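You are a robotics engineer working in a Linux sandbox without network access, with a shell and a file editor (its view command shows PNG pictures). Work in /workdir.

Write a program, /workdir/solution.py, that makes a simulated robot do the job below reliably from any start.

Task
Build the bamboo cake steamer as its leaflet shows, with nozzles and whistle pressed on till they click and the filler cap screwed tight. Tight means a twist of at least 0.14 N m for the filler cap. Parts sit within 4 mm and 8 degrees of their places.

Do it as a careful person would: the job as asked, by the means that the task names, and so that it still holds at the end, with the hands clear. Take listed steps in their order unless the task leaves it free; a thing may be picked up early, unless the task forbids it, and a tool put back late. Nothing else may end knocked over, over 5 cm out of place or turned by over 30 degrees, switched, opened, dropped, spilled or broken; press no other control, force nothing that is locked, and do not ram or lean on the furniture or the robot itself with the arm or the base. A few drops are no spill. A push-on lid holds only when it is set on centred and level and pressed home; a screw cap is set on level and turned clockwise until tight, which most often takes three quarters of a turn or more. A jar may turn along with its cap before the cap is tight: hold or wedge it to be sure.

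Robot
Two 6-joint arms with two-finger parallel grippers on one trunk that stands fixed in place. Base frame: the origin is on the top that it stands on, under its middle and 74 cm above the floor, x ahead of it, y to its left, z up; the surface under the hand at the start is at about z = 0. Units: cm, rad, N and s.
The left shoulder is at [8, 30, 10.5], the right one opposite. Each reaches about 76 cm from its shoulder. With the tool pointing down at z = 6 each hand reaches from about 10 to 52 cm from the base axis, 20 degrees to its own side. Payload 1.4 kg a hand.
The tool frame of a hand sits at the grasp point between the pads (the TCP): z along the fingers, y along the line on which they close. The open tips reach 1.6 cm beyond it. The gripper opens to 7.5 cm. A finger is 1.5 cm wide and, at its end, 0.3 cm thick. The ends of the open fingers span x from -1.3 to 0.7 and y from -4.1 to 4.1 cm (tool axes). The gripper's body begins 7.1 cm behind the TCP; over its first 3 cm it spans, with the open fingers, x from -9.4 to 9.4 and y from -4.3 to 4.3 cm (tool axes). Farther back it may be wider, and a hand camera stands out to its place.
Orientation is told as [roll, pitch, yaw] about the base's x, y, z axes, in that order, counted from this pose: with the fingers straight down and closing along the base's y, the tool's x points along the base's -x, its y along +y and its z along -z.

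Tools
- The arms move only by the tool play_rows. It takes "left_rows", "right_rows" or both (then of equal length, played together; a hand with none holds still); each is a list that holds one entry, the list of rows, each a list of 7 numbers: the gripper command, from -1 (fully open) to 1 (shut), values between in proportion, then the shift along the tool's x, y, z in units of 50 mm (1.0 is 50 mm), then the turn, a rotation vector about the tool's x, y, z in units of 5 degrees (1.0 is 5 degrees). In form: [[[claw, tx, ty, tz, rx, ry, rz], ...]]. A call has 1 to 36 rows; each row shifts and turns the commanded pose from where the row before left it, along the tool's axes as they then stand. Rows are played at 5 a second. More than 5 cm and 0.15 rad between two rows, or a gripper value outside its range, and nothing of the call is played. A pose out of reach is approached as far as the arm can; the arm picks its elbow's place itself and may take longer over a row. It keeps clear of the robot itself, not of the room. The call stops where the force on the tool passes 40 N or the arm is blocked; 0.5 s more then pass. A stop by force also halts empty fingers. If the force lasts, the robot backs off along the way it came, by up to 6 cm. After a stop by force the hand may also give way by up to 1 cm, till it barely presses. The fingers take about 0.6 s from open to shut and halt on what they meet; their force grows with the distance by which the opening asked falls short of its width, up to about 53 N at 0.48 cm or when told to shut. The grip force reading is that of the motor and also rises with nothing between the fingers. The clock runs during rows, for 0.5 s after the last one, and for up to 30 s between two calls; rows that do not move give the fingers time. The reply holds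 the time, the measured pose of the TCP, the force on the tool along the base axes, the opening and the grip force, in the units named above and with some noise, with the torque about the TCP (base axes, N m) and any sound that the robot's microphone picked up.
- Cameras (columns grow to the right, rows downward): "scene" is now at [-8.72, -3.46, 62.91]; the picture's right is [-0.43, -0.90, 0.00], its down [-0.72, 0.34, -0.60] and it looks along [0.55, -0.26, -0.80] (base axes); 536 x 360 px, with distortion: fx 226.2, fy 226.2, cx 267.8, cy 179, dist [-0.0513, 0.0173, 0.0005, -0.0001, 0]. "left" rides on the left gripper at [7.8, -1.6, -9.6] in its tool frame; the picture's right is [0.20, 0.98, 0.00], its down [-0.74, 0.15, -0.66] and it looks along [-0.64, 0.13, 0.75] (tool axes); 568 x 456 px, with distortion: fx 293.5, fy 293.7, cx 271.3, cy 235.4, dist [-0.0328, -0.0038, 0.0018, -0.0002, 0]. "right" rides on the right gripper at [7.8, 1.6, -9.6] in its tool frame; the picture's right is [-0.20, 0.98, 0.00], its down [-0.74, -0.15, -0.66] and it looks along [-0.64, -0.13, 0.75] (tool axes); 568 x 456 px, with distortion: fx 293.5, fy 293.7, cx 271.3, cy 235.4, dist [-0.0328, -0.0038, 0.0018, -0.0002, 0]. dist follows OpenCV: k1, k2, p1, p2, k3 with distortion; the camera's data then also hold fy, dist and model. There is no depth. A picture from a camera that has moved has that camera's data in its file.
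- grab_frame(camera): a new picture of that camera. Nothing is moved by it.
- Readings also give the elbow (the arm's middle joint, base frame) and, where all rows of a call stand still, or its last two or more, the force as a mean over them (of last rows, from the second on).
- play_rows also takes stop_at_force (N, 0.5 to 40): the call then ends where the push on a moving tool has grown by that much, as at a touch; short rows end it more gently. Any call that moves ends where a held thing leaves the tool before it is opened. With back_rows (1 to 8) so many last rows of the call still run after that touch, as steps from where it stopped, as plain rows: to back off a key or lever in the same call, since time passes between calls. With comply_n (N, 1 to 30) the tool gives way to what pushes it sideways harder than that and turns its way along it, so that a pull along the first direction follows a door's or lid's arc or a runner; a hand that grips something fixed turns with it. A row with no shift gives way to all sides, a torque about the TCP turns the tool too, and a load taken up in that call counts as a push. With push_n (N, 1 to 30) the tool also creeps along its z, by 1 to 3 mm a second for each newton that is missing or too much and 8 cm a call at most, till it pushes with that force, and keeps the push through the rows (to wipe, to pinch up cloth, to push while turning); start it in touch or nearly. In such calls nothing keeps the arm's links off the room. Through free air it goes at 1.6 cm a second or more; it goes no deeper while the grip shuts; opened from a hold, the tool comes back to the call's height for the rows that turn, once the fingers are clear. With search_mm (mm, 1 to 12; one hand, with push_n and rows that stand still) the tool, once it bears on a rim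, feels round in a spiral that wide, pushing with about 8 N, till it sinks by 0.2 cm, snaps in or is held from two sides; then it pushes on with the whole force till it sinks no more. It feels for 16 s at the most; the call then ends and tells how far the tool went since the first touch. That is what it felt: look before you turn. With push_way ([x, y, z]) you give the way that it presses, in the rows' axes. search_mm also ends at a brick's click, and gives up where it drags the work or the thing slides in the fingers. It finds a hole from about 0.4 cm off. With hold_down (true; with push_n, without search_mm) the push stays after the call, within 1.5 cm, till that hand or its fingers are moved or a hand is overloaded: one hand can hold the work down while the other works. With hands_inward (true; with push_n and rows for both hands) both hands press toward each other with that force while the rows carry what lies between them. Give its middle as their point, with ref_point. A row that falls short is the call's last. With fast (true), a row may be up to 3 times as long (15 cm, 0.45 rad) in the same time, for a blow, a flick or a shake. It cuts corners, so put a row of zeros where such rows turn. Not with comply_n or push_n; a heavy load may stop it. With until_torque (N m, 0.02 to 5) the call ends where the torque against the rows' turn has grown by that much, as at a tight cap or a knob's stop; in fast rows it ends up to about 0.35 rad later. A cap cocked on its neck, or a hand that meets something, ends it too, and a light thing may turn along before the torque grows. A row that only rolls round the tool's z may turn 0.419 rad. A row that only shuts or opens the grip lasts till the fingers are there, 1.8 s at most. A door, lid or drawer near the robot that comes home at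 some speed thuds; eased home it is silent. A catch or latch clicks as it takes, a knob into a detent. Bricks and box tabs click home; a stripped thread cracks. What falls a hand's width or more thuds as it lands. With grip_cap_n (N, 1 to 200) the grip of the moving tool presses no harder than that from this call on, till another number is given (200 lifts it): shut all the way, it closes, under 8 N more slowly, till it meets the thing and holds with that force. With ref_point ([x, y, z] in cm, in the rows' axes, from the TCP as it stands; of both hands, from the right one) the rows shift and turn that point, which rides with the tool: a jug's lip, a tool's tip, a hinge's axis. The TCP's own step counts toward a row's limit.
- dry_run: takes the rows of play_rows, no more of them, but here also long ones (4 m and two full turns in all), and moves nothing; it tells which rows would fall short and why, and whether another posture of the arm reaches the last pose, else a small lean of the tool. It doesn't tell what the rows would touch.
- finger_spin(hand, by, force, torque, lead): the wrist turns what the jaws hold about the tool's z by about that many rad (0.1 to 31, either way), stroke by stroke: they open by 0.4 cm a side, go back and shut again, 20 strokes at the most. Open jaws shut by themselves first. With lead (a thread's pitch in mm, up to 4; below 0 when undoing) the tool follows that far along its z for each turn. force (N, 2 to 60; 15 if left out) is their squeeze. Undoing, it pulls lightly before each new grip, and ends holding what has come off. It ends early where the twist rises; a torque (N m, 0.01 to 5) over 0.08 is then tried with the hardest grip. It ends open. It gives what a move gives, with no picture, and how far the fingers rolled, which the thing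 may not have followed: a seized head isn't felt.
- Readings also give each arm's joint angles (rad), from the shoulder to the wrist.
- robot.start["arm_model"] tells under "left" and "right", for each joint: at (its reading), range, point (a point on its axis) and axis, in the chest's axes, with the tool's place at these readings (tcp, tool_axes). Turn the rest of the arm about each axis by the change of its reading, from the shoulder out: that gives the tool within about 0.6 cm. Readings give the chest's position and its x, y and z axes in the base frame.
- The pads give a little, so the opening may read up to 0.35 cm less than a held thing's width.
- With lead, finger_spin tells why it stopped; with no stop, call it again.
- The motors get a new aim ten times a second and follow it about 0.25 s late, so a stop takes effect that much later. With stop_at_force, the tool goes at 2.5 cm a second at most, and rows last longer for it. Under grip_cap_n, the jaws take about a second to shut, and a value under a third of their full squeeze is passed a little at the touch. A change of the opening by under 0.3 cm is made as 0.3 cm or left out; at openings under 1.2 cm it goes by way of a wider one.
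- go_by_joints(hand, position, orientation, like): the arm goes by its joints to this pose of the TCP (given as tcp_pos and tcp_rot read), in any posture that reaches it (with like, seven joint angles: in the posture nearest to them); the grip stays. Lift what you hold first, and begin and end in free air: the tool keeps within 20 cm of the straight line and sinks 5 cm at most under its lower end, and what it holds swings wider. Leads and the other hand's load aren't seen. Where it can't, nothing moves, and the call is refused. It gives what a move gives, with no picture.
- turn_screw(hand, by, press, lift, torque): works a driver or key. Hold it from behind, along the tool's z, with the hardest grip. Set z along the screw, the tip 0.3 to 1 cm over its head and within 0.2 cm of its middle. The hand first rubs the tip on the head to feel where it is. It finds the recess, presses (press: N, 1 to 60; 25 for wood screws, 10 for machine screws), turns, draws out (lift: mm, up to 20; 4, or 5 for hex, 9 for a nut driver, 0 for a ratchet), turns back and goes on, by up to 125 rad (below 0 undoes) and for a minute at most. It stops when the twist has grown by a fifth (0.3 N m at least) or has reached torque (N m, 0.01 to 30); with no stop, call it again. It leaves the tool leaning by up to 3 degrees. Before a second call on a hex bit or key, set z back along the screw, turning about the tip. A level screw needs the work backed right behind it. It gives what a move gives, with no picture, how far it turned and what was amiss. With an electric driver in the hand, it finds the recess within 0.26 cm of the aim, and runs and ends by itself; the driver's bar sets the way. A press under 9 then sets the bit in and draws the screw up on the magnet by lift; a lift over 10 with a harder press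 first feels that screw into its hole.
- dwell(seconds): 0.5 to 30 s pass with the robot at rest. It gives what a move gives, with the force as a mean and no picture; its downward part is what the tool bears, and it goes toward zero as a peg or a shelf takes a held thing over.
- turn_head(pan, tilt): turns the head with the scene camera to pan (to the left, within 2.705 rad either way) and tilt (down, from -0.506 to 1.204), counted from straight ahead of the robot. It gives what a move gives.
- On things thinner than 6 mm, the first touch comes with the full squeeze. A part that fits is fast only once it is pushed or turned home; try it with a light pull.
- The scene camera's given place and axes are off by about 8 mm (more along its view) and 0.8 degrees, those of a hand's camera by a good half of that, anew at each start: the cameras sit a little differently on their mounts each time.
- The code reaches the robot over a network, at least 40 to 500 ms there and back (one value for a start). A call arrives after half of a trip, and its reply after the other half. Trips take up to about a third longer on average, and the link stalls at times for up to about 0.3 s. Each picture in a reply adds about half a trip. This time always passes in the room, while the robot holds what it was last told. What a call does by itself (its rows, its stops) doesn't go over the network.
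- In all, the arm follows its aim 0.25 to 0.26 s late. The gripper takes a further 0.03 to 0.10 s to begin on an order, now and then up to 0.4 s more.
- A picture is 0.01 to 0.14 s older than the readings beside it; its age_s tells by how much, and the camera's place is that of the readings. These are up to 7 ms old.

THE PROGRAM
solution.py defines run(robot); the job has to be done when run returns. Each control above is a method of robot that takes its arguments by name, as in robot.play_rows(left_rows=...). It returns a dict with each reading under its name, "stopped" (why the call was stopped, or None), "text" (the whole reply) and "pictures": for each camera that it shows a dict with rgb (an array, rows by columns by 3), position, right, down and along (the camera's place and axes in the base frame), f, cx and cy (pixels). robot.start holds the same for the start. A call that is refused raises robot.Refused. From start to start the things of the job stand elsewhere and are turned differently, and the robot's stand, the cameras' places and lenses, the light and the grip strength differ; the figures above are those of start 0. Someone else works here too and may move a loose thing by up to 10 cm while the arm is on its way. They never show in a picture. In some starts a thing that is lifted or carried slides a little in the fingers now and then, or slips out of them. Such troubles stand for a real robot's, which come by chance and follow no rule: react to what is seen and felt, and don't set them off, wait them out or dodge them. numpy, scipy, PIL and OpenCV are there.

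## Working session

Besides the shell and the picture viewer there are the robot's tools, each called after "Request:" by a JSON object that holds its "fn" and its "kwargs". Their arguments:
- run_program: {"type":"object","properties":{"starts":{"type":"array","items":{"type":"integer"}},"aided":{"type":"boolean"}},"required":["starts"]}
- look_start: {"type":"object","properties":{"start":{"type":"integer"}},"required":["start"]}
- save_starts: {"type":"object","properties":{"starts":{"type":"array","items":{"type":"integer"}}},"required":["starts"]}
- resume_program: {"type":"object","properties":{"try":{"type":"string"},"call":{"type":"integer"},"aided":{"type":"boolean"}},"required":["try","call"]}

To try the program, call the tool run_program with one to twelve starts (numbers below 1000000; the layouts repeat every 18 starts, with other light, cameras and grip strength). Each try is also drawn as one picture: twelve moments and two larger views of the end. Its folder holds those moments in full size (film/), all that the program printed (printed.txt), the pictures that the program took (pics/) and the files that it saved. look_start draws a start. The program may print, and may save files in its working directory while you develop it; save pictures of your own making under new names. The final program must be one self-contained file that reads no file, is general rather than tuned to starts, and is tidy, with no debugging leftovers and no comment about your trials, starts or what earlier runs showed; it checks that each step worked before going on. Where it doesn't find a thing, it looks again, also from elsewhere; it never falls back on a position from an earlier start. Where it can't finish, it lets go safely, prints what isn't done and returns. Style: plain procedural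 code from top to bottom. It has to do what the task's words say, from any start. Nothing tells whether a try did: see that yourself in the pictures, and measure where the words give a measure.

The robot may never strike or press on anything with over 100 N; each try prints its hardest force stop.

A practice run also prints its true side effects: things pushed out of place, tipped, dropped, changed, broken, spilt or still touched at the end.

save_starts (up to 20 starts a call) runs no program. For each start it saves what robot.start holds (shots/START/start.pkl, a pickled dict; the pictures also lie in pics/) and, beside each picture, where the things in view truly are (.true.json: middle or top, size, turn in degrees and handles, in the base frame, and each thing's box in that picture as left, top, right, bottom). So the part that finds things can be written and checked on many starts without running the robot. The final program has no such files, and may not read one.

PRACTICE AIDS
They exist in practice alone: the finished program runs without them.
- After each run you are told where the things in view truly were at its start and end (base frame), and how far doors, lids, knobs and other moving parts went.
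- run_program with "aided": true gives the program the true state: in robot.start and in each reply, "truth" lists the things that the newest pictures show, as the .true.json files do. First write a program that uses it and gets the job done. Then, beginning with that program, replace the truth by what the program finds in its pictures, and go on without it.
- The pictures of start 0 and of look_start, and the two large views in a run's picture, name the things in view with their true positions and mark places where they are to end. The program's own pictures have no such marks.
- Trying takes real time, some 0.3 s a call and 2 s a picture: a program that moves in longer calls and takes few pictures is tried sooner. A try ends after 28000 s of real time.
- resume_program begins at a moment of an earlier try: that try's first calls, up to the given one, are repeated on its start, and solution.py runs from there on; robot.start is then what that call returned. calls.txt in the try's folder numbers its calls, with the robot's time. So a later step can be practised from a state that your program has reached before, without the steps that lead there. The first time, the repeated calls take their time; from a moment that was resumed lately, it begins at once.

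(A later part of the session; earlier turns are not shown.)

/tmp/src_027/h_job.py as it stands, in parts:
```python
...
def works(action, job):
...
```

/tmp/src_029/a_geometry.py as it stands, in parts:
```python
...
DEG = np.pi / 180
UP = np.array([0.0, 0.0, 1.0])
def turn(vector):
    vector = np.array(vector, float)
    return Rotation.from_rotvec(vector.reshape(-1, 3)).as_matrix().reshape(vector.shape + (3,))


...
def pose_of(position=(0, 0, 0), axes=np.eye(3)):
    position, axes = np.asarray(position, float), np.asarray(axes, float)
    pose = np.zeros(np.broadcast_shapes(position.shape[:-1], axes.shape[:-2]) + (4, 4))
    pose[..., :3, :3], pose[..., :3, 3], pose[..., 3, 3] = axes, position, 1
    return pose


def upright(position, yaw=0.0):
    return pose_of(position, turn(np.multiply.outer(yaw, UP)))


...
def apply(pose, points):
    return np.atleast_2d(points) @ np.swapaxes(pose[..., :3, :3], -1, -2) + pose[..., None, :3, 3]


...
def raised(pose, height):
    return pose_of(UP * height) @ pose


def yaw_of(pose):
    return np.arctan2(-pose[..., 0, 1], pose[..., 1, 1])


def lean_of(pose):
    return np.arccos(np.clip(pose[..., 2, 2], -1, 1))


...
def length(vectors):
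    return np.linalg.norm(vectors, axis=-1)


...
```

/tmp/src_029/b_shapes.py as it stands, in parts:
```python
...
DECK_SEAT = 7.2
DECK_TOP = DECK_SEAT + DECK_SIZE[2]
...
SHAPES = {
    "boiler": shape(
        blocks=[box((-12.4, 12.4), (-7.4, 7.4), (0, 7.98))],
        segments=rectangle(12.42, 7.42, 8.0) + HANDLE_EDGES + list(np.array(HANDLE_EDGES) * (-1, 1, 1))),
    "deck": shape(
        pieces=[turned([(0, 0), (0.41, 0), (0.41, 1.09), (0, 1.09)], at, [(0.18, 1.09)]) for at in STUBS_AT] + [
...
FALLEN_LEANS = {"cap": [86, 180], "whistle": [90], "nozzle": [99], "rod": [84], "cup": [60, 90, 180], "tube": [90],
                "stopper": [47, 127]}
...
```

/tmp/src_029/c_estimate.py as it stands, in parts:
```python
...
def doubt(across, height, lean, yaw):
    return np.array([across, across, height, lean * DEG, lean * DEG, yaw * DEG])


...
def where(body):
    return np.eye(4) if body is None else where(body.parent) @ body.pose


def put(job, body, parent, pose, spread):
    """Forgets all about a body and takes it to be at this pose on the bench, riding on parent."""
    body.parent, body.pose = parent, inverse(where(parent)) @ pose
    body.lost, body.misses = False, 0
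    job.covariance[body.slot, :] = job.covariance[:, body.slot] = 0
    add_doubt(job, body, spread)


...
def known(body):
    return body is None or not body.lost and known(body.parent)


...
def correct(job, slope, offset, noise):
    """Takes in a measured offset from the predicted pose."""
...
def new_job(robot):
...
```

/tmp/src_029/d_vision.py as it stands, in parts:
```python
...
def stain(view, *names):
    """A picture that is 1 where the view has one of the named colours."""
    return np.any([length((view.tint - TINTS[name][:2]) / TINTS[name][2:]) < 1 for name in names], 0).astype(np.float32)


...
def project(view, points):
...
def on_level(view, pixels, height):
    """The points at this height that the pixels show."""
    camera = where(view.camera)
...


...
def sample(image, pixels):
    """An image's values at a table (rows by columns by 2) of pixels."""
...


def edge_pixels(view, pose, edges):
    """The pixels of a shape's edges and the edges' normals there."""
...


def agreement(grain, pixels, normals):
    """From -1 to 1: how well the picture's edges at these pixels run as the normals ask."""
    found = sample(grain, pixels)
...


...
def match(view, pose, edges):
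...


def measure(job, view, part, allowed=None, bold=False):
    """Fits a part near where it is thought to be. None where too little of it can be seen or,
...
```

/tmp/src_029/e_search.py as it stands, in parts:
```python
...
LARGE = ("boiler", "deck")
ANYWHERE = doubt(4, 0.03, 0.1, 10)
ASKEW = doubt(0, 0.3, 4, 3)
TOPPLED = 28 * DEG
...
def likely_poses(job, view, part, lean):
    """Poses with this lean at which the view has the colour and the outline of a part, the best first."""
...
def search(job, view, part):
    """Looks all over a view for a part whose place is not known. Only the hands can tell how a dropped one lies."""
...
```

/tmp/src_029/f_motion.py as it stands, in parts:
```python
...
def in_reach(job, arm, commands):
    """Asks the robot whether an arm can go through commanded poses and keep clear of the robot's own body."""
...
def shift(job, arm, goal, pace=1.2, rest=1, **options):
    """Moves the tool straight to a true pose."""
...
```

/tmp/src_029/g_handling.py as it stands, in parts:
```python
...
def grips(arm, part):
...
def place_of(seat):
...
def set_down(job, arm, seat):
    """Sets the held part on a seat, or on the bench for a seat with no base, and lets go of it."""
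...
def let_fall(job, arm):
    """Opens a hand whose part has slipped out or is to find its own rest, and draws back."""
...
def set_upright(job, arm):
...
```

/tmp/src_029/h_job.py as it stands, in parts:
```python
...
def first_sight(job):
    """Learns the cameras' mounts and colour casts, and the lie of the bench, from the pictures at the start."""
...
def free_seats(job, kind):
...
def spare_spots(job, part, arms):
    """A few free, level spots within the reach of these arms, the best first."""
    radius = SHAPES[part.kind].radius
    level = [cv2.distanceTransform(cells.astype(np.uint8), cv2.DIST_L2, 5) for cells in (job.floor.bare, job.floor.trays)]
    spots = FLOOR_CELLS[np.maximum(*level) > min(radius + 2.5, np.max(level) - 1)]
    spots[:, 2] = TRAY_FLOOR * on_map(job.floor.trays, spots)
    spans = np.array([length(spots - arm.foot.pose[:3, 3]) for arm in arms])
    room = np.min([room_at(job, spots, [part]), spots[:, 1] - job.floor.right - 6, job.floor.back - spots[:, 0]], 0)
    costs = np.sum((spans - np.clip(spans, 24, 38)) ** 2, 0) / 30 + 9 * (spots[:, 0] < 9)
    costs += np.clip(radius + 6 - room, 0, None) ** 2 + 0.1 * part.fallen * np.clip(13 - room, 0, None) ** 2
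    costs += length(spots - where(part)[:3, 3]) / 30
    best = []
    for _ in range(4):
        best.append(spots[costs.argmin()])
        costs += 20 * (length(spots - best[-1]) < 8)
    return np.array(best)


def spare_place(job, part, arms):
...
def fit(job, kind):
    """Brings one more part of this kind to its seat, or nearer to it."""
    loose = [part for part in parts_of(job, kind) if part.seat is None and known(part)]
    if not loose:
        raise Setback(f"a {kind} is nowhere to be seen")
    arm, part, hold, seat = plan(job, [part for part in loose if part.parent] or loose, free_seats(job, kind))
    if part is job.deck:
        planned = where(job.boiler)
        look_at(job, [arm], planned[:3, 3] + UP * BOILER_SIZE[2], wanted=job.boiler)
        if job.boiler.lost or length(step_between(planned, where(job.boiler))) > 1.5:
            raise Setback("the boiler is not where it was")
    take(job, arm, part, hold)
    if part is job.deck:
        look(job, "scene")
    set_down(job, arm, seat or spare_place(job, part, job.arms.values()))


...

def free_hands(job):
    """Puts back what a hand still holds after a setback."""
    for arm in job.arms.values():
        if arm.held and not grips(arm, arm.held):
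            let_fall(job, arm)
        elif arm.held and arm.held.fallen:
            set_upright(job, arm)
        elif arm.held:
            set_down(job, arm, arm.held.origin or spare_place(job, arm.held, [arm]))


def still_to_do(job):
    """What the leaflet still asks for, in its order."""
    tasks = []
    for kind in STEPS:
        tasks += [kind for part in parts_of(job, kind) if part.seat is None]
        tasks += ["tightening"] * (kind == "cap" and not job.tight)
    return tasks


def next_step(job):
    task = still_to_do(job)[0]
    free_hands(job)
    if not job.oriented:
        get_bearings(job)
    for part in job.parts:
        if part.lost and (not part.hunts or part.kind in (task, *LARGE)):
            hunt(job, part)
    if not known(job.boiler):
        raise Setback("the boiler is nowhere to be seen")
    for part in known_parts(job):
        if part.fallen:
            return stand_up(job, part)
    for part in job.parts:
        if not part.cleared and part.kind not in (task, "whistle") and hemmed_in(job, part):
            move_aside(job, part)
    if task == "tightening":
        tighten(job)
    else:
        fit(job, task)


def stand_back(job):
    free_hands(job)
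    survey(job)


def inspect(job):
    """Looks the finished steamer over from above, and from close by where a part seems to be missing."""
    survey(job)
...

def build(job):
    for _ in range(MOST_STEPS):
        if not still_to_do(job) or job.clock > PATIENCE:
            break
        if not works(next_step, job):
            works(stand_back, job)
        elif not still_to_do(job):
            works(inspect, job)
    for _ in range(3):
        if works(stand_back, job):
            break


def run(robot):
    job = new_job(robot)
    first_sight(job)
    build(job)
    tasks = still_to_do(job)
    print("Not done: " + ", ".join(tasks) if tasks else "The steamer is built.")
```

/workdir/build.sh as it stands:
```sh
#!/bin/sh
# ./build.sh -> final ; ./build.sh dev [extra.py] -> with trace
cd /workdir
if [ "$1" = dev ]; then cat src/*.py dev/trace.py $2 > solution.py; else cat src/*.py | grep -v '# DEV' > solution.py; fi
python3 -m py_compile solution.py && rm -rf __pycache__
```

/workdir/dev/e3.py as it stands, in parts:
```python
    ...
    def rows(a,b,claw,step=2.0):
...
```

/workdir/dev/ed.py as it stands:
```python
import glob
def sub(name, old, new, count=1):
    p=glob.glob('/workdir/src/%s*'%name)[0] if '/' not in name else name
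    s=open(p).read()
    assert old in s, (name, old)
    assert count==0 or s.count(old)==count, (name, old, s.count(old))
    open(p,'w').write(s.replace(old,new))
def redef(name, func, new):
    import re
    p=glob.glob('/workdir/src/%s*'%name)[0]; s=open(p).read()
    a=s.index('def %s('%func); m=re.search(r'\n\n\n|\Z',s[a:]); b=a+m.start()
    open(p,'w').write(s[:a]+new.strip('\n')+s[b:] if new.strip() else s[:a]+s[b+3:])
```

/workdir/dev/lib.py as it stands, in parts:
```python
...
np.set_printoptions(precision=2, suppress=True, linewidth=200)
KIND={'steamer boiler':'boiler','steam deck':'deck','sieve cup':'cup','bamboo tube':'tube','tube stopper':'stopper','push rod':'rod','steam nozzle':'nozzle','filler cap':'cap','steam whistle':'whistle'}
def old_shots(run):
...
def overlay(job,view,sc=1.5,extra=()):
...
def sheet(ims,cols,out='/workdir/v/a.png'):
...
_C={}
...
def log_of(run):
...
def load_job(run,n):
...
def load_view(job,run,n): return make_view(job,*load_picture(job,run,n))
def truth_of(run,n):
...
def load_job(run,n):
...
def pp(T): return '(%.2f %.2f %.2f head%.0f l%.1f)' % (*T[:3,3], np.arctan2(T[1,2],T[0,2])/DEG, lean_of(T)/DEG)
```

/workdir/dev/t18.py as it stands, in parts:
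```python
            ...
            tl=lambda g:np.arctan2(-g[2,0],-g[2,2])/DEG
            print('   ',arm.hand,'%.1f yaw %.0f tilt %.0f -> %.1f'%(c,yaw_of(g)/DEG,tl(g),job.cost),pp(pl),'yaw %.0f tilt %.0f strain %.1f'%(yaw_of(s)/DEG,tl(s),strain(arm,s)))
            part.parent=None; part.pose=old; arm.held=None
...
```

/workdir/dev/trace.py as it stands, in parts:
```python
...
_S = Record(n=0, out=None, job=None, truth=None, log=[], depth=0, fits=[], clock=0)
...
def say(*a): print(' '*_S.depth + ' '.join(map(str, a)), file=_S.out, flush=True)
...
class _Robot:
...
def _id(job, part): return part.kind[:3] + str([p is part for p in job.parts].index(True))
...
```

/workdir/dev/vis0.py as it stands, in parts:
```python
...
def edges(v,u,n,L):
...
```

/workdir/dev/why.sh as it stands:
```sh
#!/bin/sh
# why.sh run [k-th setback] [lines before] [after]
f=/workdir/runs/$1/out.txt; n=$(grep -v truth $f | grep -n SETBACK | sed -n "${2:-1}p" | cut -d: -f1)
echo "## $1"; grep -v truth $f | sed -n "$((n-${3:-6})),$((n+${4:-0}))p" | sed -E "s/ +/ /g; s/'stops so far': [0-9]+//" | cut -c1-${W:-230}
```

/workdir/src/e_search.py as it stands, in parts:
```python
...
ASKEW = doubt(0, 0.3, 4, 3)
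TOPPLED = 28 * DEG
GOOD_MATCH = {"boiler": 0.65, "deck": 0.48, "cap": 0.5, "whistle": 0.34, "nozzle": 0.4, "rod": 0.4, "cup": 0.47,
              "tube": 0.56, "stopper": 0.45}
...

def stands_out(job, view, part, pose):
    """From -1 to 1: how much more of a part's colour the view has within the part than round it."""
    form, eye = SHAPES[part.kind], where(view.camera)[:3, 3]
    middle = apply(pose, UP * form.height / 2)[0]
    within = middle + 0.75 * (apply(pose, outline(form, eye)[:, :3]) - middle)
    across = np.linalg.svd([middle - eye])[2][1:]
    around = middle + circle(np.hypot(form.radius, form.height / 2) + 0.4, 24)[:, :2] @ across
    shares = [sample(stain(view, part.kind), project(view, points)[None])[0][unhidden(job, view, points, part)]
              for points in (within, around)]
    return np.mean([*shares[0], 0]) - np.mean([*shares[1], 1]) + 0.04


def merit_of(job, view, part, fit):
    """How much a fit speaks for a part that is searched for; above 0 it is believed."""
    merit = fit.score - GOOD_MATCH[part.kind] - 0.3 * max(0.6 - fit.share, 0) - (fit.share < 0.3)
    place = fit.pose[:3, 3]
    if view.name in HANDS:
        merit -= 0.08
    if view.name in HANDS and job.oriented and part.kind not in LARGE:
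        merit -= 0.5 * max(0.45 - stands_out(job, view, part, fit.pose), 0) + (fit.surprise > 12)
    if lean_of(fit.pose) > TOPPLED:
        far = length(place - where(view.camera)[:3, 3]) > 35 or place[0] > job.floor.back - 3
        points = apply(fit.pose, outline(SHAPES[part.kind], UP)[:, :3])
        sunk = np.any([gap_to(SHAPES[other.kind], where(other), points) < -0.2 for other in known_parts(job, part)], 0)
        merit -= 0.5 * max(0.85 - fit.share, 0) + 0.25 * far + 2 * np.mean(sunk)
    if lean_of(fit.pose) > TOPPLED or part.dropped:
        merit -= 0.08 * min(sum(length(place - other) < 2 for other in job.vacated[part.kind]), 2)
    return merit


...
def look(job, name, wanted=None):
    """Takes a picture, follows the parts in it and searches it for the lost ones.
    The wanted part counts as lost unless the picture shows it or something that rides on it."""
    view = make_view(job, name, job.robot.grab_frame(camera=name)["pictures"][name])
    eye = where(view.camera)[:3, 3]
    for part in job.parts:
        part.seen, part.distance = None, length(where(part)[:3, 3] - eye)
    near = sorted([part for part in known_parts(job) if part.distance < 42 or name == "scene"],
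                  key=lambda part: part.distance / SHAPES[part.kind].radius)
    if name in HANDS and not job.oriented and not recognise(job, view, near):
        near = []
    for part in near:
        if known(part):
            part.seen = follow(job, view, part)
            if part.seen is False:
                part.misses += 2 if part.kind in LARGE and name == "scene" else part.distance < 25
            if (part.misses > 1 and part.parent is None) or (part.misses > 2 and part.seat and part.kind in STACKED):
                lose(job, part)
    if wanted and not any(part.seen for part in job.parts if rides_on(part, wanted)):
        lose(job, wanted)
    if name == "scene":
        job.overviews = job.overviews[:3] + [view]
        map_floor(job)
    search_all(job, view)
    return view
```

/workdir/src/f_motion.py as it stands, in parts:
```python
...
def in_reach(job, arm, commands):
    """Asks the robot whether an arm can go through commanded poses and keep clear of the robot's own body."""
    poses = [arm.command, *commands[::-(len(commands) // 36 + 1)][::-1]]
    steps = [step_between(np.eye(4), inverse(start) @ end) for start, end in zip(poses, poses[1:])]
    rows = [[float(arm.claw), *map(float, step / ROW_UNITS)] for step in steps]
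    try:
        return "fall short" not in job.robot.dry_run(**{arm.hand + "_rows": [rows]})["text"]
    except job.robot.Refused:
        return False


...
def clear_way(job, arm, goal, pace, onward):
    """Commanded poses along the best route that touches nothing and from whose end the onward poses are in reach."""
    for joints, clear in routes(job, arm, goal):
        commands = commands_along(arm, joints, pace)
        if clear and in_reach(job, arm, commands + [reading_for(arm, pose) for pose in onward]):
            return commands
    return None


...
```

```bash
cd /workdir/dev && cat > t31.py <<'E'
exec(open('lib.py').read())
import re
R={'tube':[],'stopper':[]}
for d in sorted(glob.glob('/workdir/runs/%s_start*'%sys.argv[1])):
    run=d.split('/')[-1]; L=log_of(run)[0]; n=max(k for k,e in L.items() if e[0]=='grab_frame')
    T=truth_of(run,n); cups=np.array([t['centre'][:2] for t in T if t['name']=='sieve cup'])
    kind=None
    for l in open(d+'/out.txt'):
        m=re.match(r'==== FIT (\w+)',l)
        if m: kind=m[1]
        m=re.search(r'TAKE (\w+)',l)
        if m: hand=m[1]
        m=re.search(r'tool \((\S+) (\S+) (\S+) y(\S+) l(\S+)\) held \((\S+) (\S+) (\S+) y\S+ l(\S+)\)',l)
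        if m: last=list(map(float,m.groups()))
        if 'LET GO' in l and kind in R and last[7]>8:
            P=np.array([t['centre'][:2] for t in T if KIND.get(t['name'])==kind]); p=P[length(P-last[5:7]).argmin()]; c=cups[length(cups-p).argmin()]
            if length(p-last[5:7])>1 or length(c-p)>1: continue
            Q=turn(UP*last[3]*DEG)[:2,:2].T
            R[kind].append([hand=='left',*(Q@(p-c)),*(p-c),180-last[4],last[8]])
    _C.clear()
for k,v in R.items():
    v=np.array(v)
    for h in (0,1): w=v[v[:,0]==h]; print(k,h,len(w),'mean',w[:,1:].mean(0),'sd',w[:,1:].std(0),'max',length(w[:,1:3]).max())
E
python3 t31.py '02[389]'
```

```text
tube 0 26 mean [-0.01  0.01 -0.02  0.01 26.72  0.32] sd [0.07 0.07 0.07 0.07 6.82 0.17] max 0.1414213562373115
tube 1 100 mean [-0.01  0.01 -0.01  0.02 21.86  0.27] sd [0.08 0.08 0.08 0.07 4.44 0.15] max 0.22360679774997816
stopper 0 78 mean [ 0.04 -0.    0.02  0.03 30.83  0.33] sd [0.09 0.08 0.09 0.08 5.92 0.16] max 0.3605551275464001
stopper 1 43 mean [ 0.04  0.01  0.04 -0.01 29.86  0.29] sd [0.08 0.08 0.08 0.08 6.8  0.16] max 0.22360679774998213
```

```bash
cd /workdir && cat src/a_geometry.py src/d_vision.py
```

```text
"""Builds the bamboo cake steamer in the order of its leaflet.

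Lengths are in cm, angles in rad, forces in N. A pose is a 4 x 4 matrix.
"""
import itertools
from types import SimpleNamespace as Record

import cv2
import numpy as np
from scipy.optimize import linear_sum_assignment
from scipy.spatial import ConvexHull
from scipy.spatial.transform import Rotation


# ---------------------------------------------------------------- poses

DEG = np.pi / 180
UP = np.array([0.0, 0.0, 1.0])


def turn(vector):
    vector = np.array(vector, float)
    return Rotation.from_rotvec(vector.reshape(-1, 3)).as_matrix().reshape(vector.shape + (3,))


def turn_vector(axes):
    return Rotation.from_matrix(axes).as_rotvec()


def pose_of(position=(0, 0, 0), axes=np.eye(3)):
    position, axes = np.asarray(position, float), np.asarray(axes, float)
    pose = np.zeros(np.broadcast_shapes(position.shape[:-1], axes.shape[:-2]) + (4, 4))
    pose[..., :3, :3], pose[..., :3, 3], pose[..., 3, 3] = axes, position, 1
    return pose


def upright(position, yaw=0.0):
    return pose_of(position, turn(np.multiply.outer(yaw, UP)))


def inverse(pose):
    return np.linalg.inv(pose)


def apply(pose, points):
    return np.atleast_2d(points) @ np.swapaxes(pose[..., :3, :3], -1, -2) + pose[..., None, :3, 3]


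def nudged(pose, step):
    """The pose shifted by step[:3] and turned about its own origin by step[3:]."""
    return pose_of(pose[:3, 3] + step[:3], turn(step[3:]) @ pose[:3, :3])


def step_between(start, end):
    return np.r_[end[:3, 3] - start[:3, 3], turn_vector(end[:3, :3] @ start[:3, :3].T)]


def raised(pose, height):
    return pose_of(UP * height) @ pose


def yaw_of(pose):
    return np.arctan2(-pose[..., 0, 1], pose[..., 1, 1])


def lean_of(pose):
    return np.arccos(np.clip(pose[..., 2, 2], -1, 1))


def wrapped(angle):
    return (angle + np.pi) % (2 * np.pi) - np.pi


def length(vectors):
    return np.linalg.norm(vectors, axis=-1)


def unit(vectors):
    return vectors / (length(vectors)[..., None] + 1e-12)


def lever(offset):
    """Turns a small step of a body into the step of a point that lies at this offset."""
    matrix = np.eye(6)
    matrix[:3, 3:] = np.cross(np.eye(3), offset).T
    return matrix


# ---------------------------------------------------------------- the arms
# Joint angles count from the posture with the upper arm upright and the fingers down.

HANDS = ("left", "right")
ARM_FOOT = {"left": np.array([6.0, 30.0, 0.0]), "right": np.array([6.0, -30.0, 0.0])}
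FINGERS_DOWN = np.diag([-1.0, 1.0, -1.0])
JOINT_AXES = np.array([[0, 0, 1], [0, 1, 0], [0, 1, 0], [0, 1, 0], [1, 0, 0], [0, 0, 1]], float)
LINKS = np.array([[2, 0, 10.5], [0, 0, 26.4], [24.5, 0, 6], [0, 0, -7.4], [0, 0, 0], [-4.4, 0, -16.625]])
JOINT_LOW = np.array([-2.58, -1.535, -1.535, -3.1, -1.535, -2.059])
JOINT_HIGH = np.array([2.58, 2.059, 1.483, -0.035, 1.535, 2.059])
LINK_WEIGHTS = np.array([0.0, 12.0, 9.0, 4.0, 3.5, 6.0])


def tool_axes(yaw, tilt):
    """Fingers that close level, leaning by tilt from straight down toward the heading yaw."""
    return turn(np.multiply.outer(yaw, UP)) @ turn(np.multiply.outer(tilt, [0, -1, 0])) @ FINGERS_DOWN


def arm_chain(joints):
    """Tool pose, joint positions (and the TCP) and joint axes, all from the arm's foot."""
    axes, position = np.eye(3), np.zeros(joints.shape[:-1] + (3,))
    points, directions = [position], []
    for i in range(6):
        axes = axes @ turn(np.multiply.outer(joints[..., i], JOINT_AXES[i]))
        position = position + axes @ LINKS[i]
        points.append(position)
        directions.append(axes @ JOINT_AXES[i])
    return pose_of(position, axes @ FINGERS_DOWN), np.stack(points, -2), np.stack(directions, -2)


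def arm_joints(pose):
    """Joint angles for a tool pose given from the arm's foot, and how much reach is left."""
    axes = pose[..., :3, :3] @ FINGERS_DOWN
    wrist = pose[..., :3, 3] - axes @ LINKS[5]
    swing = np.arctan2(wrist[..., 1], wrist[..., 0])
    local = turn(np.multiply.outer(-swing, UP)) @ axes
    pitch = np.arctan2(local[..., 0, 2], local[..., 2, 2])
    sway = -np.arcsin(np.clip(local[..., 1, 2], -1, 1))
    roll = np.arctan2(local[..., 1, 0], local[..., 1, 1])
    out = length(wrist[..., :2]) - LINKS[3, 2] * np.sin(pitch) - LINKS[0, 0]
    high = wrist[..., 2] - LINKS[3, 2] * np.cos(pitch) - LINKS[0, 2]
    span, upper, fore = np.hypot(out, high), length(LINKS[1]), length(LINKS[2])
    bend = np.arccos(np.clip((span**2 - upper**2 - fore**2) / (2 * upper * fore), -1, 1))
    shoulder = np.arctan2(out, high) - np.arctan2(fore * np.sin(bend), upper + fore * np.cos(bend))
    elbow = bend - np.arctan2(LINKS[2, 0], LINKS[2, 2])
    return np.stack([swing, shoulder, elbow, pitch - shoulder - elbow, sway, roll], -1), upper + fore - span


def arm_jacobian(joints):
    _, points, directions = arm_chain(joints)
    return np.vstack([np.cross(directions, points[6] - points[:6]).T, directions.T])


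def gravity_torques(joints):
    """What the arm's own weight asks of each joint, in N m."""
    _, points, directions = arm_chain(joints)
    middles = (points[:-1] + points[1:]) / 2
    moments = [LINK_WEIGHTS[i:] @ np.cross(middles[i:] - points[i], -UP) for i in range(6)]
    return np.sum(directions * moments, axis=1) / 100


# ---------------------------------------------------------------- fitting shapes to pictures

# Colours as log(red / green) and log(blue / green), and by how much each of the two may be off.
GLARE = 9
TINTS = {
    "bench": (-0.2, -0.1, 0.08, 0.08), "cream": (0.03, -0.12, 0.07, 0.07), "blue": (-0.46, 0.46, 0.3, 0.27),
    "finger": (-0.06, -0.03, 0.06, 0.06), "glare": (GLARE, GLARE, 1, 1),
    "boiler": (-0.02, 0.035, 0.1, 0.08), "deck": (0.48, -0.47, 0.17, 0.2), "cap": (1.05, -0.13, 0.4, 0.2),
    "whistle": (-0.01, -0.01, 0.09, 0.07), "nozzle": (0.24, -1.0, 0.2, 0.45), "rod": (0.28, -0.35, 0.11, 0.13),
    "cup": (-0.02, 0.035, 0.1, 0.07), "tube": (0.12, -0.46, 0.11, 0.18), "stopper": (-0.6, -0.63, 0.3, 0.28),
}


def tints(image):
    """Each pixel's colour; none where the light is too strong for the camera."""
    light = np.log(image + 4)
    return np.where(image.max(-1, keepdims=True) > 253, np.float32(GLARE), light[..., ::2] - light[..., 1:2])


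def true_tints(image, cast):
    """Each pixel's colour, freed of the camera's cast, and of what is left of it by the green of the bench."""
    tint = tints(image) - np.float32(cast)
    for _ in range(2):
        cast = (tint[::4, ::4] - np.float32(TINTS["bench"][:2])).reshape(-1, 2)
        green = length(cast) < 0.1
        if green.mean() > 0.04:
            tint -= np.median(cast[green], 0)
    return tint


def learn_cast(job, view, points, name):
    """Learns a camera's colour cast from points of which the most have the named colour."""
    found = tints(sample(cv2.GaussianBlur(view.image, (0, 0), 2), project(view, points)[None])[0])
    found = found[in_picture(view, project(view, points))] - TINTS[name][:2]
    found = np.vstack([found[length(found) < 1], (0, 0)])
    alike = length(found[:, None] - found) < 0.05
    job.casts[view.name] = found[alike[alike.sum(1).argmax()]].mean(0)


def stain(view, *names):
    """A picture that is 1 where the view has one of the named colours."""
    return np.any([length((view.tint - TINTS[name][:2]) / TINTS[name][2:]) < 1 for name in names], 0).astype(np.float32)


def make_view(job, name, picture):
    """A picture with its lens, and the direction of the edge at each pixel (as a doubled angle)."""
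    if name in HANDS:
        arm = job.arms[name]
        take_reading(job, arm, camera_reading(picture) @ inverse(arm.mount))
    else:
        job.head.pose = camera_reading(picture)
    image = cv2.GaussianBlur(np.asarray(picture["rgb"], np.float32), (0, 0), 0.6)
    even = cv2.GaussianBlur(20 * np.sqrt(image + 8), (0, 0), 1.1 if name in HANDS else 0.5)
    across, down = cv2.Sobel(even, -1, 1, 0) / 8, cv2.Sobel(even, -1, 0, 1) / 8
    xx, yy, xy = np.sum(across**2, 2), np.sum(down**2, 2), np.sum(across * down, 2)
    lens = np.array([[picture["f"], 0, picture["cx"]], [0, picture.get("fy", picture["f"]), picture["cy"]], [0, 0, 1]])
    return Record(name=name, camera=job.cameras[name], head=job.head.pose, image=image, lens=lens,
                  distortion=np.array(picture.get("dist", np.zeros(5)), float), tint=true_tints(image, job.casts[name]),
                  grain=np.dstack([xx - yy, 2 * xy]) / (xx + yy + 8)[..., None])


def project(view, points):
    camera = where(view.camera)
    local = (points - camera[:3, 3]) @ camera[:3, :3]
    x, y = np.moveaxis(np.clip(local[..., :2] / np.maximum(local[..., 2:], 0.01), -2, 2), -1, 0)
    k1, k2, p1, p2, k3 = view.distortion
    square = np.minimum(x * x + y * y, 2.5)
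    scale = 1 + square * (k1 + square * (k2 + square * k3))
    bent = np.stack([x * scale + 2 * p1 * x * y + p2 * (square + 2 * x * x),
                     y * scale + 2 * p2 * x * y + p1 * (square + 2 * y * y)], -1)
    return bent * np.diag(view.lens)[:2] + view.lens[:2, 2]


def on_level(view, pixels, height):
    """The points at this height that the pixels show."""
    camera = where(view.camera)
    flat = cv2.undistortPoints(pixels[:, None].astype(float), view.lens, view.distortion)[:, 0]
    rays = np.c_[flat, np.ones(len(flat))] @ camera[:3, :3].T
    return camera[:3, 3] + rays * (height - camera[2, 3]) / np.minimum(rays[:, 2:], -1e-3)


def in_picture(view, pixels):
    return np.all((pixels > 3) & (pixels < np.array(view.image.shape[1::-1]) - 4), axis=-1)


def sample(image, pixels):
    """An image's values at a table (rows by columns by 2) of pixels."""
    return np.concatenate([cv2.remap(image, chunk.astype(np.float32), None, cv2.INTER_LINEAR)
                           for chunk in np.array_split(pixels, len(pixels) // 8000 + 1)])


def edge_pixels(view, pose, edges):
    """The pixels of a shape's edges and the edges' normals there."""
    pixels = project(view, apply(pose, edges[:, :3]))
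    along = unit(project(view, apply(pose, edges[:, :3] + 0.02 * edges[:, 3:])) - pixels)
    return pixels, along[..., ::-1] * (-1, 1)


def agreement(grain, pixels, normals):
    """From -1 to 1: how well the picture's edges at these pixels run as the normals ask."""
    found = sample(grain, pixels)
    x, y = normals[..., 0], normals[..., 1]
    return found[..., 0] * (x * x - y * y) + found[..., 1] * 2 * x * y


def nearest_edges(view, pixels, normals, reach):
    """How far along each normal the nearest clear edge lies, and a weight for it."""
    steps = np.arange(-reach - 1, reach + 1.01, 0.5)
    line = pixels[:, None] + normals[:, None] * steps[:, None]
    colours = sum(sample(view.image, line + side * normals[:, None, ::-1] * (1, -1)) for side in (-1, 0, 1)) / 3
    change, steps = length(colours[:, 2:] - colours[:, :-2]), steps[2:-2]
    before, here, after = change[:, :-2], change[:, 1:-1], change[:, 2:]
    merit = np.where((here >= before) & (here > after), np.minimum(here, 14) * np.exp(-(steps / reach) ** 2), 0)
    best = np.arange(len(pixels)), merit.argmax(1)
    peak = 0.25 * (before - after)[best] / np.minimum((before - 2 * here + after)[best], -1e-6)
    offsets = steps[best[1]] + np.clip(peak, -0.25, 0.25)
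    weights = np.clip(agreement(view.grain, (pixels + normals * offsets[:, None])[None], normals)[0], 0, 1) ** 2
    return offsets, weights * (merit[best] > 0)


def pixel_flow(view, pose, edges):
    """How each edge point's pixel moves with a small step of the pose (points by 2 by 6)."""
    pixels = project(view, apply(pose, edges[:, :3]))
    moved = [project(view, apply(nudged(pose, 1e-4 * step), edges[:, :3])) for step in np.eye(6)]
    return (np.stack(moved, -1) - pixels[..., None]) / 1e-4


def coarse_fit(view, pose, edges, covariance):
    """The step, of all that the covariance allows, with which the edges match the picture best."""
    edges = edges[::len(edges) // 120 + 1]
    pixels, normals = edge_pixels(view, pose, edges)
    root = np.linalg.cholesky(covariance)
    flow = pixel_flow(view, pose, edges) @ root
    squares, ways = np.linalg.eigh(np.einsum("nij,nik->jk", flow, flow) / len(edges))
    sizes, pitch = np.sqrt(np.maximum(squares, 1e-9)), 1.5
    while np.prod(2 * (3.3 * sizes // pitch) + 1) > 15000:
        pitch *= 1.1
    lines = [np.arange(-(3.3 * size // pitch), 3.3 * size // pitch + 1) * pitch / size for size in sizes]
    trials = np.stack(np.meshgrid(*lines), -1).reshape(-1, 6) @ ways.T
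    trials = trials[length(trials) < 3.8]
    grain = view.grain if pitch < 2.5 else cv2.GaussianBlur(view.grain, (0, 0), pitch / 2)
    moved = pixels + (trials @ flow.reshape(-1, 6).T).reshape(len(trials), -1, 2)
    merit = agreement(grain, moved, normals).mean(1) * (1 - 0.015 * np.sum(trials**2, 1))
    return root @ trials[merit.argmax()], pitch


def fine_fit(view, pose, edges, covariance, step, reach):
    """Refines a step by the nearest edges. Gives the step, and what the picture alone says of it."""
    for reach in (reach, 0.7 * reach, 2.5, 2, 2):
        trial = nudged(pose, step)
        pixels, normals = edge_pixels(view, trial, edges)
        offsets, weights = nearest_edges(view, pixels, normals, max(reach, 2))
        slope = np.einsum("ni,nij->nj", normals, pixel_flow(view, trial, edges))
        wanted = offsets + slope @ step
        for _ in range(3):
            trust = weights / (1 + ((wanted - slope @ step) / (0.4 * reach)) ** 2)
            knowledge, pull = slope.T @ (slope * trust[:, None]), slope.T @ (wanted * trust)
            step = np.linalg.solve(knowledge + np.linalg.inv(covariance), pull)
    noise = np.linalg.inv(knowledge + np.diag([0.01] * 3 + [1.0] * 3))
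    return step, noise @ pull, noise


def arm_rods(arm, pose):
    """Rough rods round an arm whose tool is at this pose, as (start, end, radius)."""
    points = apply(arm.foot.pose, arm_chain(true_joints(arm, pose)[0])[1])
    hand = apply(pose, np.array([[-4.4, 0, -7], [0, 0, 0], [8, 0, -10]]))
    return [(points[0], points[1], 5.5), (points[1], points[2], 5), (points[2], points[3], 6.5),
            (points[3], hand[0], 6.5), (hand[0], hand[1], 2 + arm.opening / 2), (points[4], hand[2], 2.5)]


def behind_arms(job, points, eye):
    hit = np.zeros(points.shape[:-1], bool)
    rays, slack = unit(eye - points), 0 if job.oriented else 1
    for arm in job.arms.values():
        for start, end, radius in arm_rods(arm, where(arm.tool)):
            for ball in np.linspace(start, end, int(length(end - start) / 3) + 2):
                along = np.sum((ball - points) * rays, -1)
                hit |= (along > 0) & (np.sum((ball - points) ** 2, -1) - along**2 < (radius + slack) ** 2)
    return hit


def unhidden(job, view, points, but=None):
    """Which points are in the picture with no part of the job or of the robot before them."""
    eye = where(view.camera)[:3, 3]
    clear = in_picture(view, project(view, points))
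    screens = [(SHAPES[part.kind], where(part)) for part in known_parts(job, but)]
    if view.name in HANDS:
        arm = job.arms[view.name]
        screens.append((fingers_shape(arm.opening), where(arm.tool)))
    else:
        clear &= ~behind_arms(job, points, eye)
    for form, pose in screens:
        if clear.any():
            clear[clear] = ~hidden_by(form, pose, points[clear], eye)
    return clear


def facing_edges(view, form, pose):
    eye = apply(inverse(pose), where(view.camera)[:3, 3])[0]
    edges = outline(form, eye)
    return edges[~hidden_by(form, np.eye(4), edges[:, :3], eye)]


def visible_edges(job, view, part, pose):
    """The edges that a part at this pose shows in the view, and their share of its outline."""
    edges = facing_edges(view, SHAPES[part.kind], pose)
    clear = unhidden(job, view, apply(pose, edges[:, :3]), but=part)
    return edges[clear], clear.mean()


def seen_from(job, view, body):
    """A body's pose, and how that pose as seen by the view's camera follows the filter's state."""
    (pose, slope), (camera, camera_slope) = locate(job, body), locate(job, view.camera)
    return pose, slope - lever(pose[:3, 3] - camera[:3, 3]) @ camera_slope


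def model_noise(view, pose, middle, size):
    """The error that is left in a fit however many edge points it has."""
    way = apply(pose, middle)[0] - where(view.camera)[:3, 3]
    pixel = length(way) / view.lens[0, 0]
    blur = 0.012 + 0.25 * pixel
    noise = np.diag([blur**2] * 3 + [(1.5 * blur / size) ** 2] * 3)
    noise[:3, :3] += np.outer(way, way) * (0.7 * blur / size) ** 2
    to_origin = lever(-pose[:3, :3] @ middle)
    return to_origin @ noise @ to_origin.T


def match(view, pose, edges):
    pixels, normals = edge_pixels(view, pose, edges)
    return agreement(view.grain, pixels[None], normals).mean()


def measure(job, view, part, allowed=None, bold=False):
    """Fits a part near where it is thought to be. None where too little of it can be seen or,
    unless bold, where it might be mistaken for its neighbour."""
    form = SHAPES[part.kind]
    pose, slope = seen_from(job, view, part)
    edges, share = visible_edges(job, view, part, pose)
    if len(edges) < 35 or share < (0.1 if part is job.deck else 0.3):
        return None
    expected = slope @ job.covariance @ slope.T
    if allowed is None:
        if np.sqrt(np.trace(expected[:2, :2])) > max(form.radius / 2, 1.5) and not bold:
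            return None
        allowed = expected + np.diag(doubt(0.1, 0.1, 1.5 / form.radius, 1.5 / form.radius) ** 2)
    step, pitch = coarse_fit(view, pose, edges, allowed)
    edges, share = visible_edges(job, view, part, nudged(pose, step))
    if len(edges) < 30:
        return None
    step, offset, noise = fine_fit(view, pose, edges, allowed, step, 2 * pitch)
    noise = noise + model_noise(view, pose, UP * form.height / 2, min(form.radius, 7))
    return Record(slope=slope, offset=offset, noise=noise, share=share, pose=nudged(pose, step),
                  score=match(view, nudged(pose, step), edges),
                  surprise=offset @ np.linalg.solve(expected + noise, offset))


def measure_fingers(job, view):
    """Finds how a hand's camera sits on its mount from the fingers in its picture."""
    arm = job.arms[view.name]
    pose, slope = seen_from(job, view, arm.tool)
    edges = fingers_shape(arm.opening).edges
    allowed = slope @ job.covariance @ slope.T + np.diag(doubt(0.05, 0.05, 0.3, 0.3) ** 2)
    step, pitch = coarse_fit(view, pose, edges, allowed)
    step, offset, noise = fine_fit(view, pose, edges, allowed, step, 2 * pitch)
    found = match(view, nudged(pose, step), edges) > 0.7
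    if found:
        correct(job, slope, offset, noise + np.diag(doubt(0.05, 0.05, 0.8, 0.8) ** 2))
    return found
```

```bash
cd /workdir && W=200 dev/why.sh 029_start118 1 14 16 | grep -v trail; grep -l "slipped" runs/0[12]*/out.txt | grep -v "02[678]" | while read f; do echo $f $(grep -h "slipped" $f | head -3); done
```

```text
## 029_start118
 #41 t102 play l n33 [32.09, 14.75, 16.93] F [-0.2, 1.6, 0.2] M [0.0, -0.01, 0.02] o 7.46 g 0.0 
 #42 LOOK left boi0:86/6 tub13:90/1 cup20:77/0 sto18:72/1 lost: []
 TAKE left dec1 (27.24 46.36 0.41 y-96 l0.0) grip (28.18 46.42 4.36 y-36 l160.0)
 #44 t107 play l n15 [27.12, 47.19, 8.13] F [0.3, -0.5, 0.1] M [0.02, -0.02, -0.01] o 5.27 g 0.1 
 #45 LOOK left dec1:74/1 tub17:84/0 tub5:80/0 lost: []
 #46 t110 play l n5 {'stop_at_force': 8} [28.55, 45.85, 4.22] F [-0.4, -0.2, 0.8] M [0.01, 0.0, 0.0] o 5.27 g 0.1 
 #47 t112 play l n3 [28.55, 45.85, 4.19] F [0.2, 0.5, 0.2] M [-0.02, 0.05, 0.0] o 2.69 g 50.8 
 #48 t113 play l n4 [28.76, 45.82, 7.57] F [-0.7, 0.1, -0.4] M [-0.01, 0.04, -0.02] o 0.0 g 37.0 stopped in row 4 (left hand): the held thing left the tool 
 SETBACK the deck has slipped out of the fingers
#49 t114 play l n3 [28.77, 45.82, 7.59] F [0.2, -0.4, -0.2] M [0.03, -0.01, -0.03] o 1.21 g 0.0 
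#50 t116 play l n5 [28.84, 45.87, 11.06] F [0.0, -0.4, -1.0] M [0.01, 0.0, -0.01] o 1.21 g 0.2 
#52 t123 play l n27 [-11.07, 68.13, 28.05] F [0.2, 0.6, 0.1] M [0.05, 0.0, -0.02] o 7.5 g 0.0 
#53 LOOK scene boi0:87/3 cup12:75/1 cup20:67/0 cup8:72/0 cup16:68/1 sto18:56/0 sto14:57/0 sto10:57/0 sto6:63/0 tub13:76/0 cap2:81/0 tub5:78/0 tub9:78/0 tub17:68/2 noz7:60/0 noz11:60/0 noz15:58/0 noz19
==== FIT deck call 53 cpu 46
 plan 16.2 (34.15 11.19 7.15 y162 l0.0)
 #55 t134 play l n33 [31.83, 14.68, 16.65] F [-0.5, 0.1, -0.4] M [-0.01, 0.0, 0.01] o 7.5 g 0.0 
 #56 LOOK left boi0:89/6 tub13:89/1 cup20:76/0 sto18:73/0 lost: []
 TAKE left dec1 (27.22 46.23 0.40 y-96 l0.0) grip (28.23 45.85 4.35 y54 l160.0)
 #58 t140 play l n18 [28.09, 43.86, 7.94] F [0.2, 0.1, 1.1] M [0.02, 0.0, -0.02] o 5.3 g 0.0 
 #59 LOOK left dec1:71/2 tub5:91/0 tub9:86/0 lost: []
runs/014_start29/out.txt SETBACK the deck has slipped out of the fingers
runs/023_start61/out.txt SETBACK the cup has slipped out of the fingers
runs/025_start89/out.txt SETBACK the cup has slipped out of the fingers
runs/029_start118/out.txt SETBACK the deck has slipped out of the fingers
```

```bash
cd /workdir/dev && cat > /tmp/e10.py <<'E'
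exec(open('/workdir/dev/ed.py').read())
sub('f_','poses = [arm.command, *commands[::-(len(commands) // 36 + 1)][::-1]]','poses = [arm.command, *commands]')
sub('f_','''        if clear and in_reach(job, arm, commands + [''','''        samples = commands[::-(len(commands) // 32 + 1)][::-1]
        if clear and in_reach(job, arm, samples + [''')
redef('h_','free_hands','''
def free_hands(job):
    """Puts back what a hand still holds after a setback: where it came from or, failing that, on a free spot."""
    for arm in job.arms.values():
        if arm.held and not grips(arm, arm.held):
            let_fall(job, arm)
        elif arm.held and arm.held.fallen:
            set_upright(job, arm)
        elif arm.held:
            origin, arm.held.origin = arm.held.origin, None
            set_down(job, arm, origin or spare_place(job, arm.held, [arm]))


def put_down(job):
    """Lowers what a hand still holds till it touches, and lets go of it."""
    for arm in job.arms.values():
        if arm.held:
            shift(job, arm, raised(where(arm.tool), -1 - where(arm.held)[2, 3]), pace=0.5, stop_at_force=4)
            let_fall(job, arm)
''')
redef('h_','stand_back','''
def stand_back(job):
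    """Frees the hands and takes them away from the work."""
    if not any(works(free_hands, job) for _ in range(3)):
        works(put_down, job)
    return any(works(survey, job) for _ in range(3))
''')
redef('h_','build','''
def build(job):
    for _ in range(MOST_STEPS):
        if not still_to_do(job) or job.clock > PATIENCE:
            break
        if not works(next_step, job):
            stand_back(job)
        elif not still_to_do(job):
            works(inspect, job)
''')
redef('h_','run','''
def run(robot):
    job = new_job(robot)
    first_sight(job)
    build(job)
    tasks = still_to_do(job) + ["clearing the hands"] * (not stand_back(job))
    print("Not done: " + ", ".join(tasks) if tasks else "The steamer is built.")
''')
open('/workdir/src/h_job.py','a').write('\n')
sub('h_','''    costs += length(spots - where(part)[:3, 3]) / 30
''','''    costs += length(spots - where(part)[:3, 3]) / 30
    costs += sum(6 * (length((spots - pose[:3, 3])[:, :2]) < 6) for arm in arms for pose in arm.setbacks)
''')
sub('h_','''    if part is job.deck:
        planned = where(job.boiler)''','''    if part is job.deck and not part.dropped:
        planned = where(job.boiler)''')
sub('e_','''def stands_out(''','''def tumbled_poses(job, view):
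    """Poses, level or not, with which the deck's plate best covers its colour in the view."""
    colour, rim = stain(view, "deck"), SHAPES["deck"].edges[::2]
    pixels = np.argwhere(cv2.erode(colour, np.ones((5, 5))))[:, ::-1]
    spots = on_level(view, np.vstack([pixels, (0, 0)]), DECK_SEAT / 2)
    spots = spots[length(spots - job.deck.pose[:3, 3]) < 30]
    inner = np.vstack([rim[:, :3] * (0.96, 0.94, 1), rim[:, :3] * (0.8, 0.7, 1)])
    outer = np.vstack([rim[:, :3] * (1.04, 1.06, 1), rim[:, :3] * (1.2, 1.3, 1)])
    found = []
    for yaw in np.arange(0, 180, 30) * DEG if len(spots) > 50 else ():
        pose = upright(np.median(spots, 0), yaw)
        for spread in np.geomspace(1, 0.03, 40):
            steps = job.chance.normal(size=(200, 6)) * spread * doubt(2, 1, 10, 20)
            poses = pose_of(pose[:3, 3] + steps[:, :3], turn(steps[:, 3:]) @ pose[:3, :3])
            within, around = [sample(colour, project(view, apply(poses, points))).mean(1) for points in (inner, outer)]
            scores = within - around + agreement(view.grain, *edge_pixels(view, poses, rim)).mean(1)
            lowest = apply(poses, rim[:, :3])[..., 2].min(1)
            pose = poses[np.argmax(scores - abs(lowest - np.clip(lowest, -1, DECK_TOP + 2)))]
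        found += [pose, pose @ upright((0, 0, 0), np.pi)]
    return found


def stands_out(''')
redef('e_','search','''
def trial_poses(job, view, part):
    """Poses worth trying for a lost part, each with the doubt about how it lies. Only the hands can tell that
    of a small part that was dropped."""
    if part.dropped and part is job.deck:
        return [(pose, doubt(0, 1.5, 4, 0)) for pose in tumbled_poses(job, view)]
    if view.name == "scene":
        poses = [] if part.dropped else likely_poses(job, view, part, 0)
    else:
        poses = [place_of(seat) for seat in free_seats(job, part.kind)] if part.dropped else []
        for lean in [0] + FALLEN_LEANS.get(part.kind, []) * bool(part.dropped or part.hunts > 1):
            poses += likely_poses(job, view, part, lean)
    trials = [(pose, np.zeros(6)) for pose in poses if not toppled(part, pose)]
    return trials + [(pose, ASKEW) for pose in poses if toppled(part, pose) or part.dropped]


def search(job, view, part):
    """Looks all over a view for a part whose place is not known."""
    spread = doubt(0.8, 0.1, 0.1, 4) if part.kind in LARGE else doubt(0.2, 0.03, 0.1, 0.1)
    fits, last_pose = [], part.pose
    for pose, askew in trial_poses(job, view, part):
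        put(job, part, None, pose, ANYWHERE + askew)
        fit = measure(job, view, part, np.diag((spread + askew) ** 2))
        if fit:
            unlikely = askew.any() and not toppled(part, pose)
            fits.append((merit_of(job, view, part, fit) - 0.05 * unlikely, fit, pose, askew))
    merit, fit, pose, askew = max(fits, key=lambda entry: entry[0], default=(-1, None, None, None))
    part.score, part.fits = merit, [(int(100 * e[0]), int(lean_of(e[1].pose) / DEG)) for e in fits]  # DEV
    part.seen = bool(merit > 0)
    if part.seen:
        put(job, part, None, pose, ANYWHERE + askew)
        correct(job, fit.slope, fit.offset, fit.noise)
        part.fallen = toppled(part, part.pose)
    else:
        part.pose, part.lost = last_pose, True
    return part.seen
''')
sub('e_','''def merit_of(''','''def toppled(part, pose):
    return part.kind in FALLEN_LEANS and bool(lean_of(pose) > 28 * DEG)


def merit_of(''')
sub('e_','TOPPLED = 28 * DEG\n','')
sub('e_','lean_of(fit.pose) > TOPPLED','toppled(part, fit.pose)',2)
sub('e_','''    for part in job.parts:
        part.seen, part.distance''','''    if job.deck.lost and job.deck.dropped:
        search(job, view, job.deck)
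    for part in job.parts:
        part.seen, part.distance''')
sub('e_','''            if part.seen is False:
''','''            if part.seen is False and not (job.deck.lost and job.deck.dropped):
''')
sub('e_','''    if job.deck.lost and job.deck.dropped:
        search(job, view, job.deck)
''','')
E
python3 /tmp/e10.py; grep -n TOPPLED ../src/*.py *.py; cat > x5.py <<'E'
# mimics a slip of the deck in mid-carry; ends when the deck sits
MOST_STEPS, PATIENCE = 8, 600
_R = np.random.default_rng(sum(i * ord(c) for i, c in enumerate(__import__('os').getcwd())))
_S.slip = True
_todo = still_to_do
def still_to_do(job): return [t for t in _todo(job) if t == 'deck']
_ga = _Robot.__getattr__
def _ga2(s, name):
    f = _ga(s, name)
    def call(**k):
        if name == 'play_rows' and _S.slip and _S.job.busy and _S.job.busy.held:
            arm = _S.job.busy; rows = [list(r) for r in k.get(arm.hand + '_rows', [[]])[0]]
            if len(rows) > 7:
                _S.slip = False; i = int((len(rows) - 4) * (0.2 + 0.8 * (int(__import__('os').getcwd().split('start')[-1]) % 8) / 7))
                for r in rows[i:i + 4]: r[0] = float(max(1 - 2 * (arm.opening + 1.3) / 7.5, -1))
                k[arm.hand + '_rows'] = [rows]; say('==== DROP', _id(_S.job, arm.held), _S.n, 'row', i, 'of', len(rows))
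        return f(**k)
    return call
_Robot.__getattr__ = _ga2
E
cd ..; ./build.sh dev; dev/pre.sh 6; ./build.sh dev dev/x5.py
```

```text
014_start24 4s  +21-0 L0 | 6l 3.0 +3-0 L0 | 8l 4.0 +4-0 L0 | 10l 0.9 +3-0 L0 | 12l 2.0 +3-0 L0 | 14l 2.0 +3-0 L0 | 17r 0 +0-0 L0 | 19r 0 +0-0 L0 [array([-1. ,  0.3, -0.8]), array([0., 0., 0.])]
The steamer is built. [6] 10:lde 3:rwh 4:rca S224:lno 5:rno 4:rno 4:rno 3:rro 0:rcu 0:rcu 0:rcu 1:lcu 0:ltu 0:ltu 0:ltu 0:ltu 0:lst 2:rst 1:rst 1:rst 
```

```bash
cd /workdir/dev && cat > t32.py <<'E'
# t32.py RUN n... : offline search for a dropped deck
exec(open('lib.py').read())
run=sys.argv[1]; ims=[]
for n in map(int,sys.argv[2:]):
    job=load_job(run,n); d=job.deck
    for a in job.arms.values(): a.held=None
    put(job,d,None,where(d),np.zeros(6)); d.lost=True; d.dropped=[d.pose[:3,3]]*2
    view=load_view(job,run,n); t=time.time(); r=search(job,view,d)
    print(n,view.name,r,d.fits,pp(d.pose),'yaw %.0f'%(yaw_of(d.pose)/DEG),'mid',apply(d.pose,UP*2.15)[0],'%.1fs'%(time.time()-t),[(t['centre'],t['yaw'],t['tilt']) for t in truth_of(run,n) if t['name']=='steam deck'])
    ims.append(overlay(job,view))
sheet(ims,min(len(ims),2))
E
python3 t32.py 029_start118 53
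```

```text
53 scene True [(-32, 37), (-29, 36), (-32, 0), (1, 0), (-31, 0), (1, 0), (-31, 0), (1, 0), (-32, 0), (1, 0), (-23, 6), (0, 2)] (27.21 46.23 0.41 head7 l0.5) yaw -96 mid [27.23 46.23  2.56] 4.1s [([27.9, 45.5, 2.6], -96.0, 0)]
```

```bash
cd /workdir/dev && python3 - <<'E'
exec(open('/workdir/dev/ed.py').read())
sub('e_','unlikely = askew.any() and','unlikely = askew is ASKEW and')
E
cd ..; ./build.sh dev dev/x5.py
```

```text
(no output)
```

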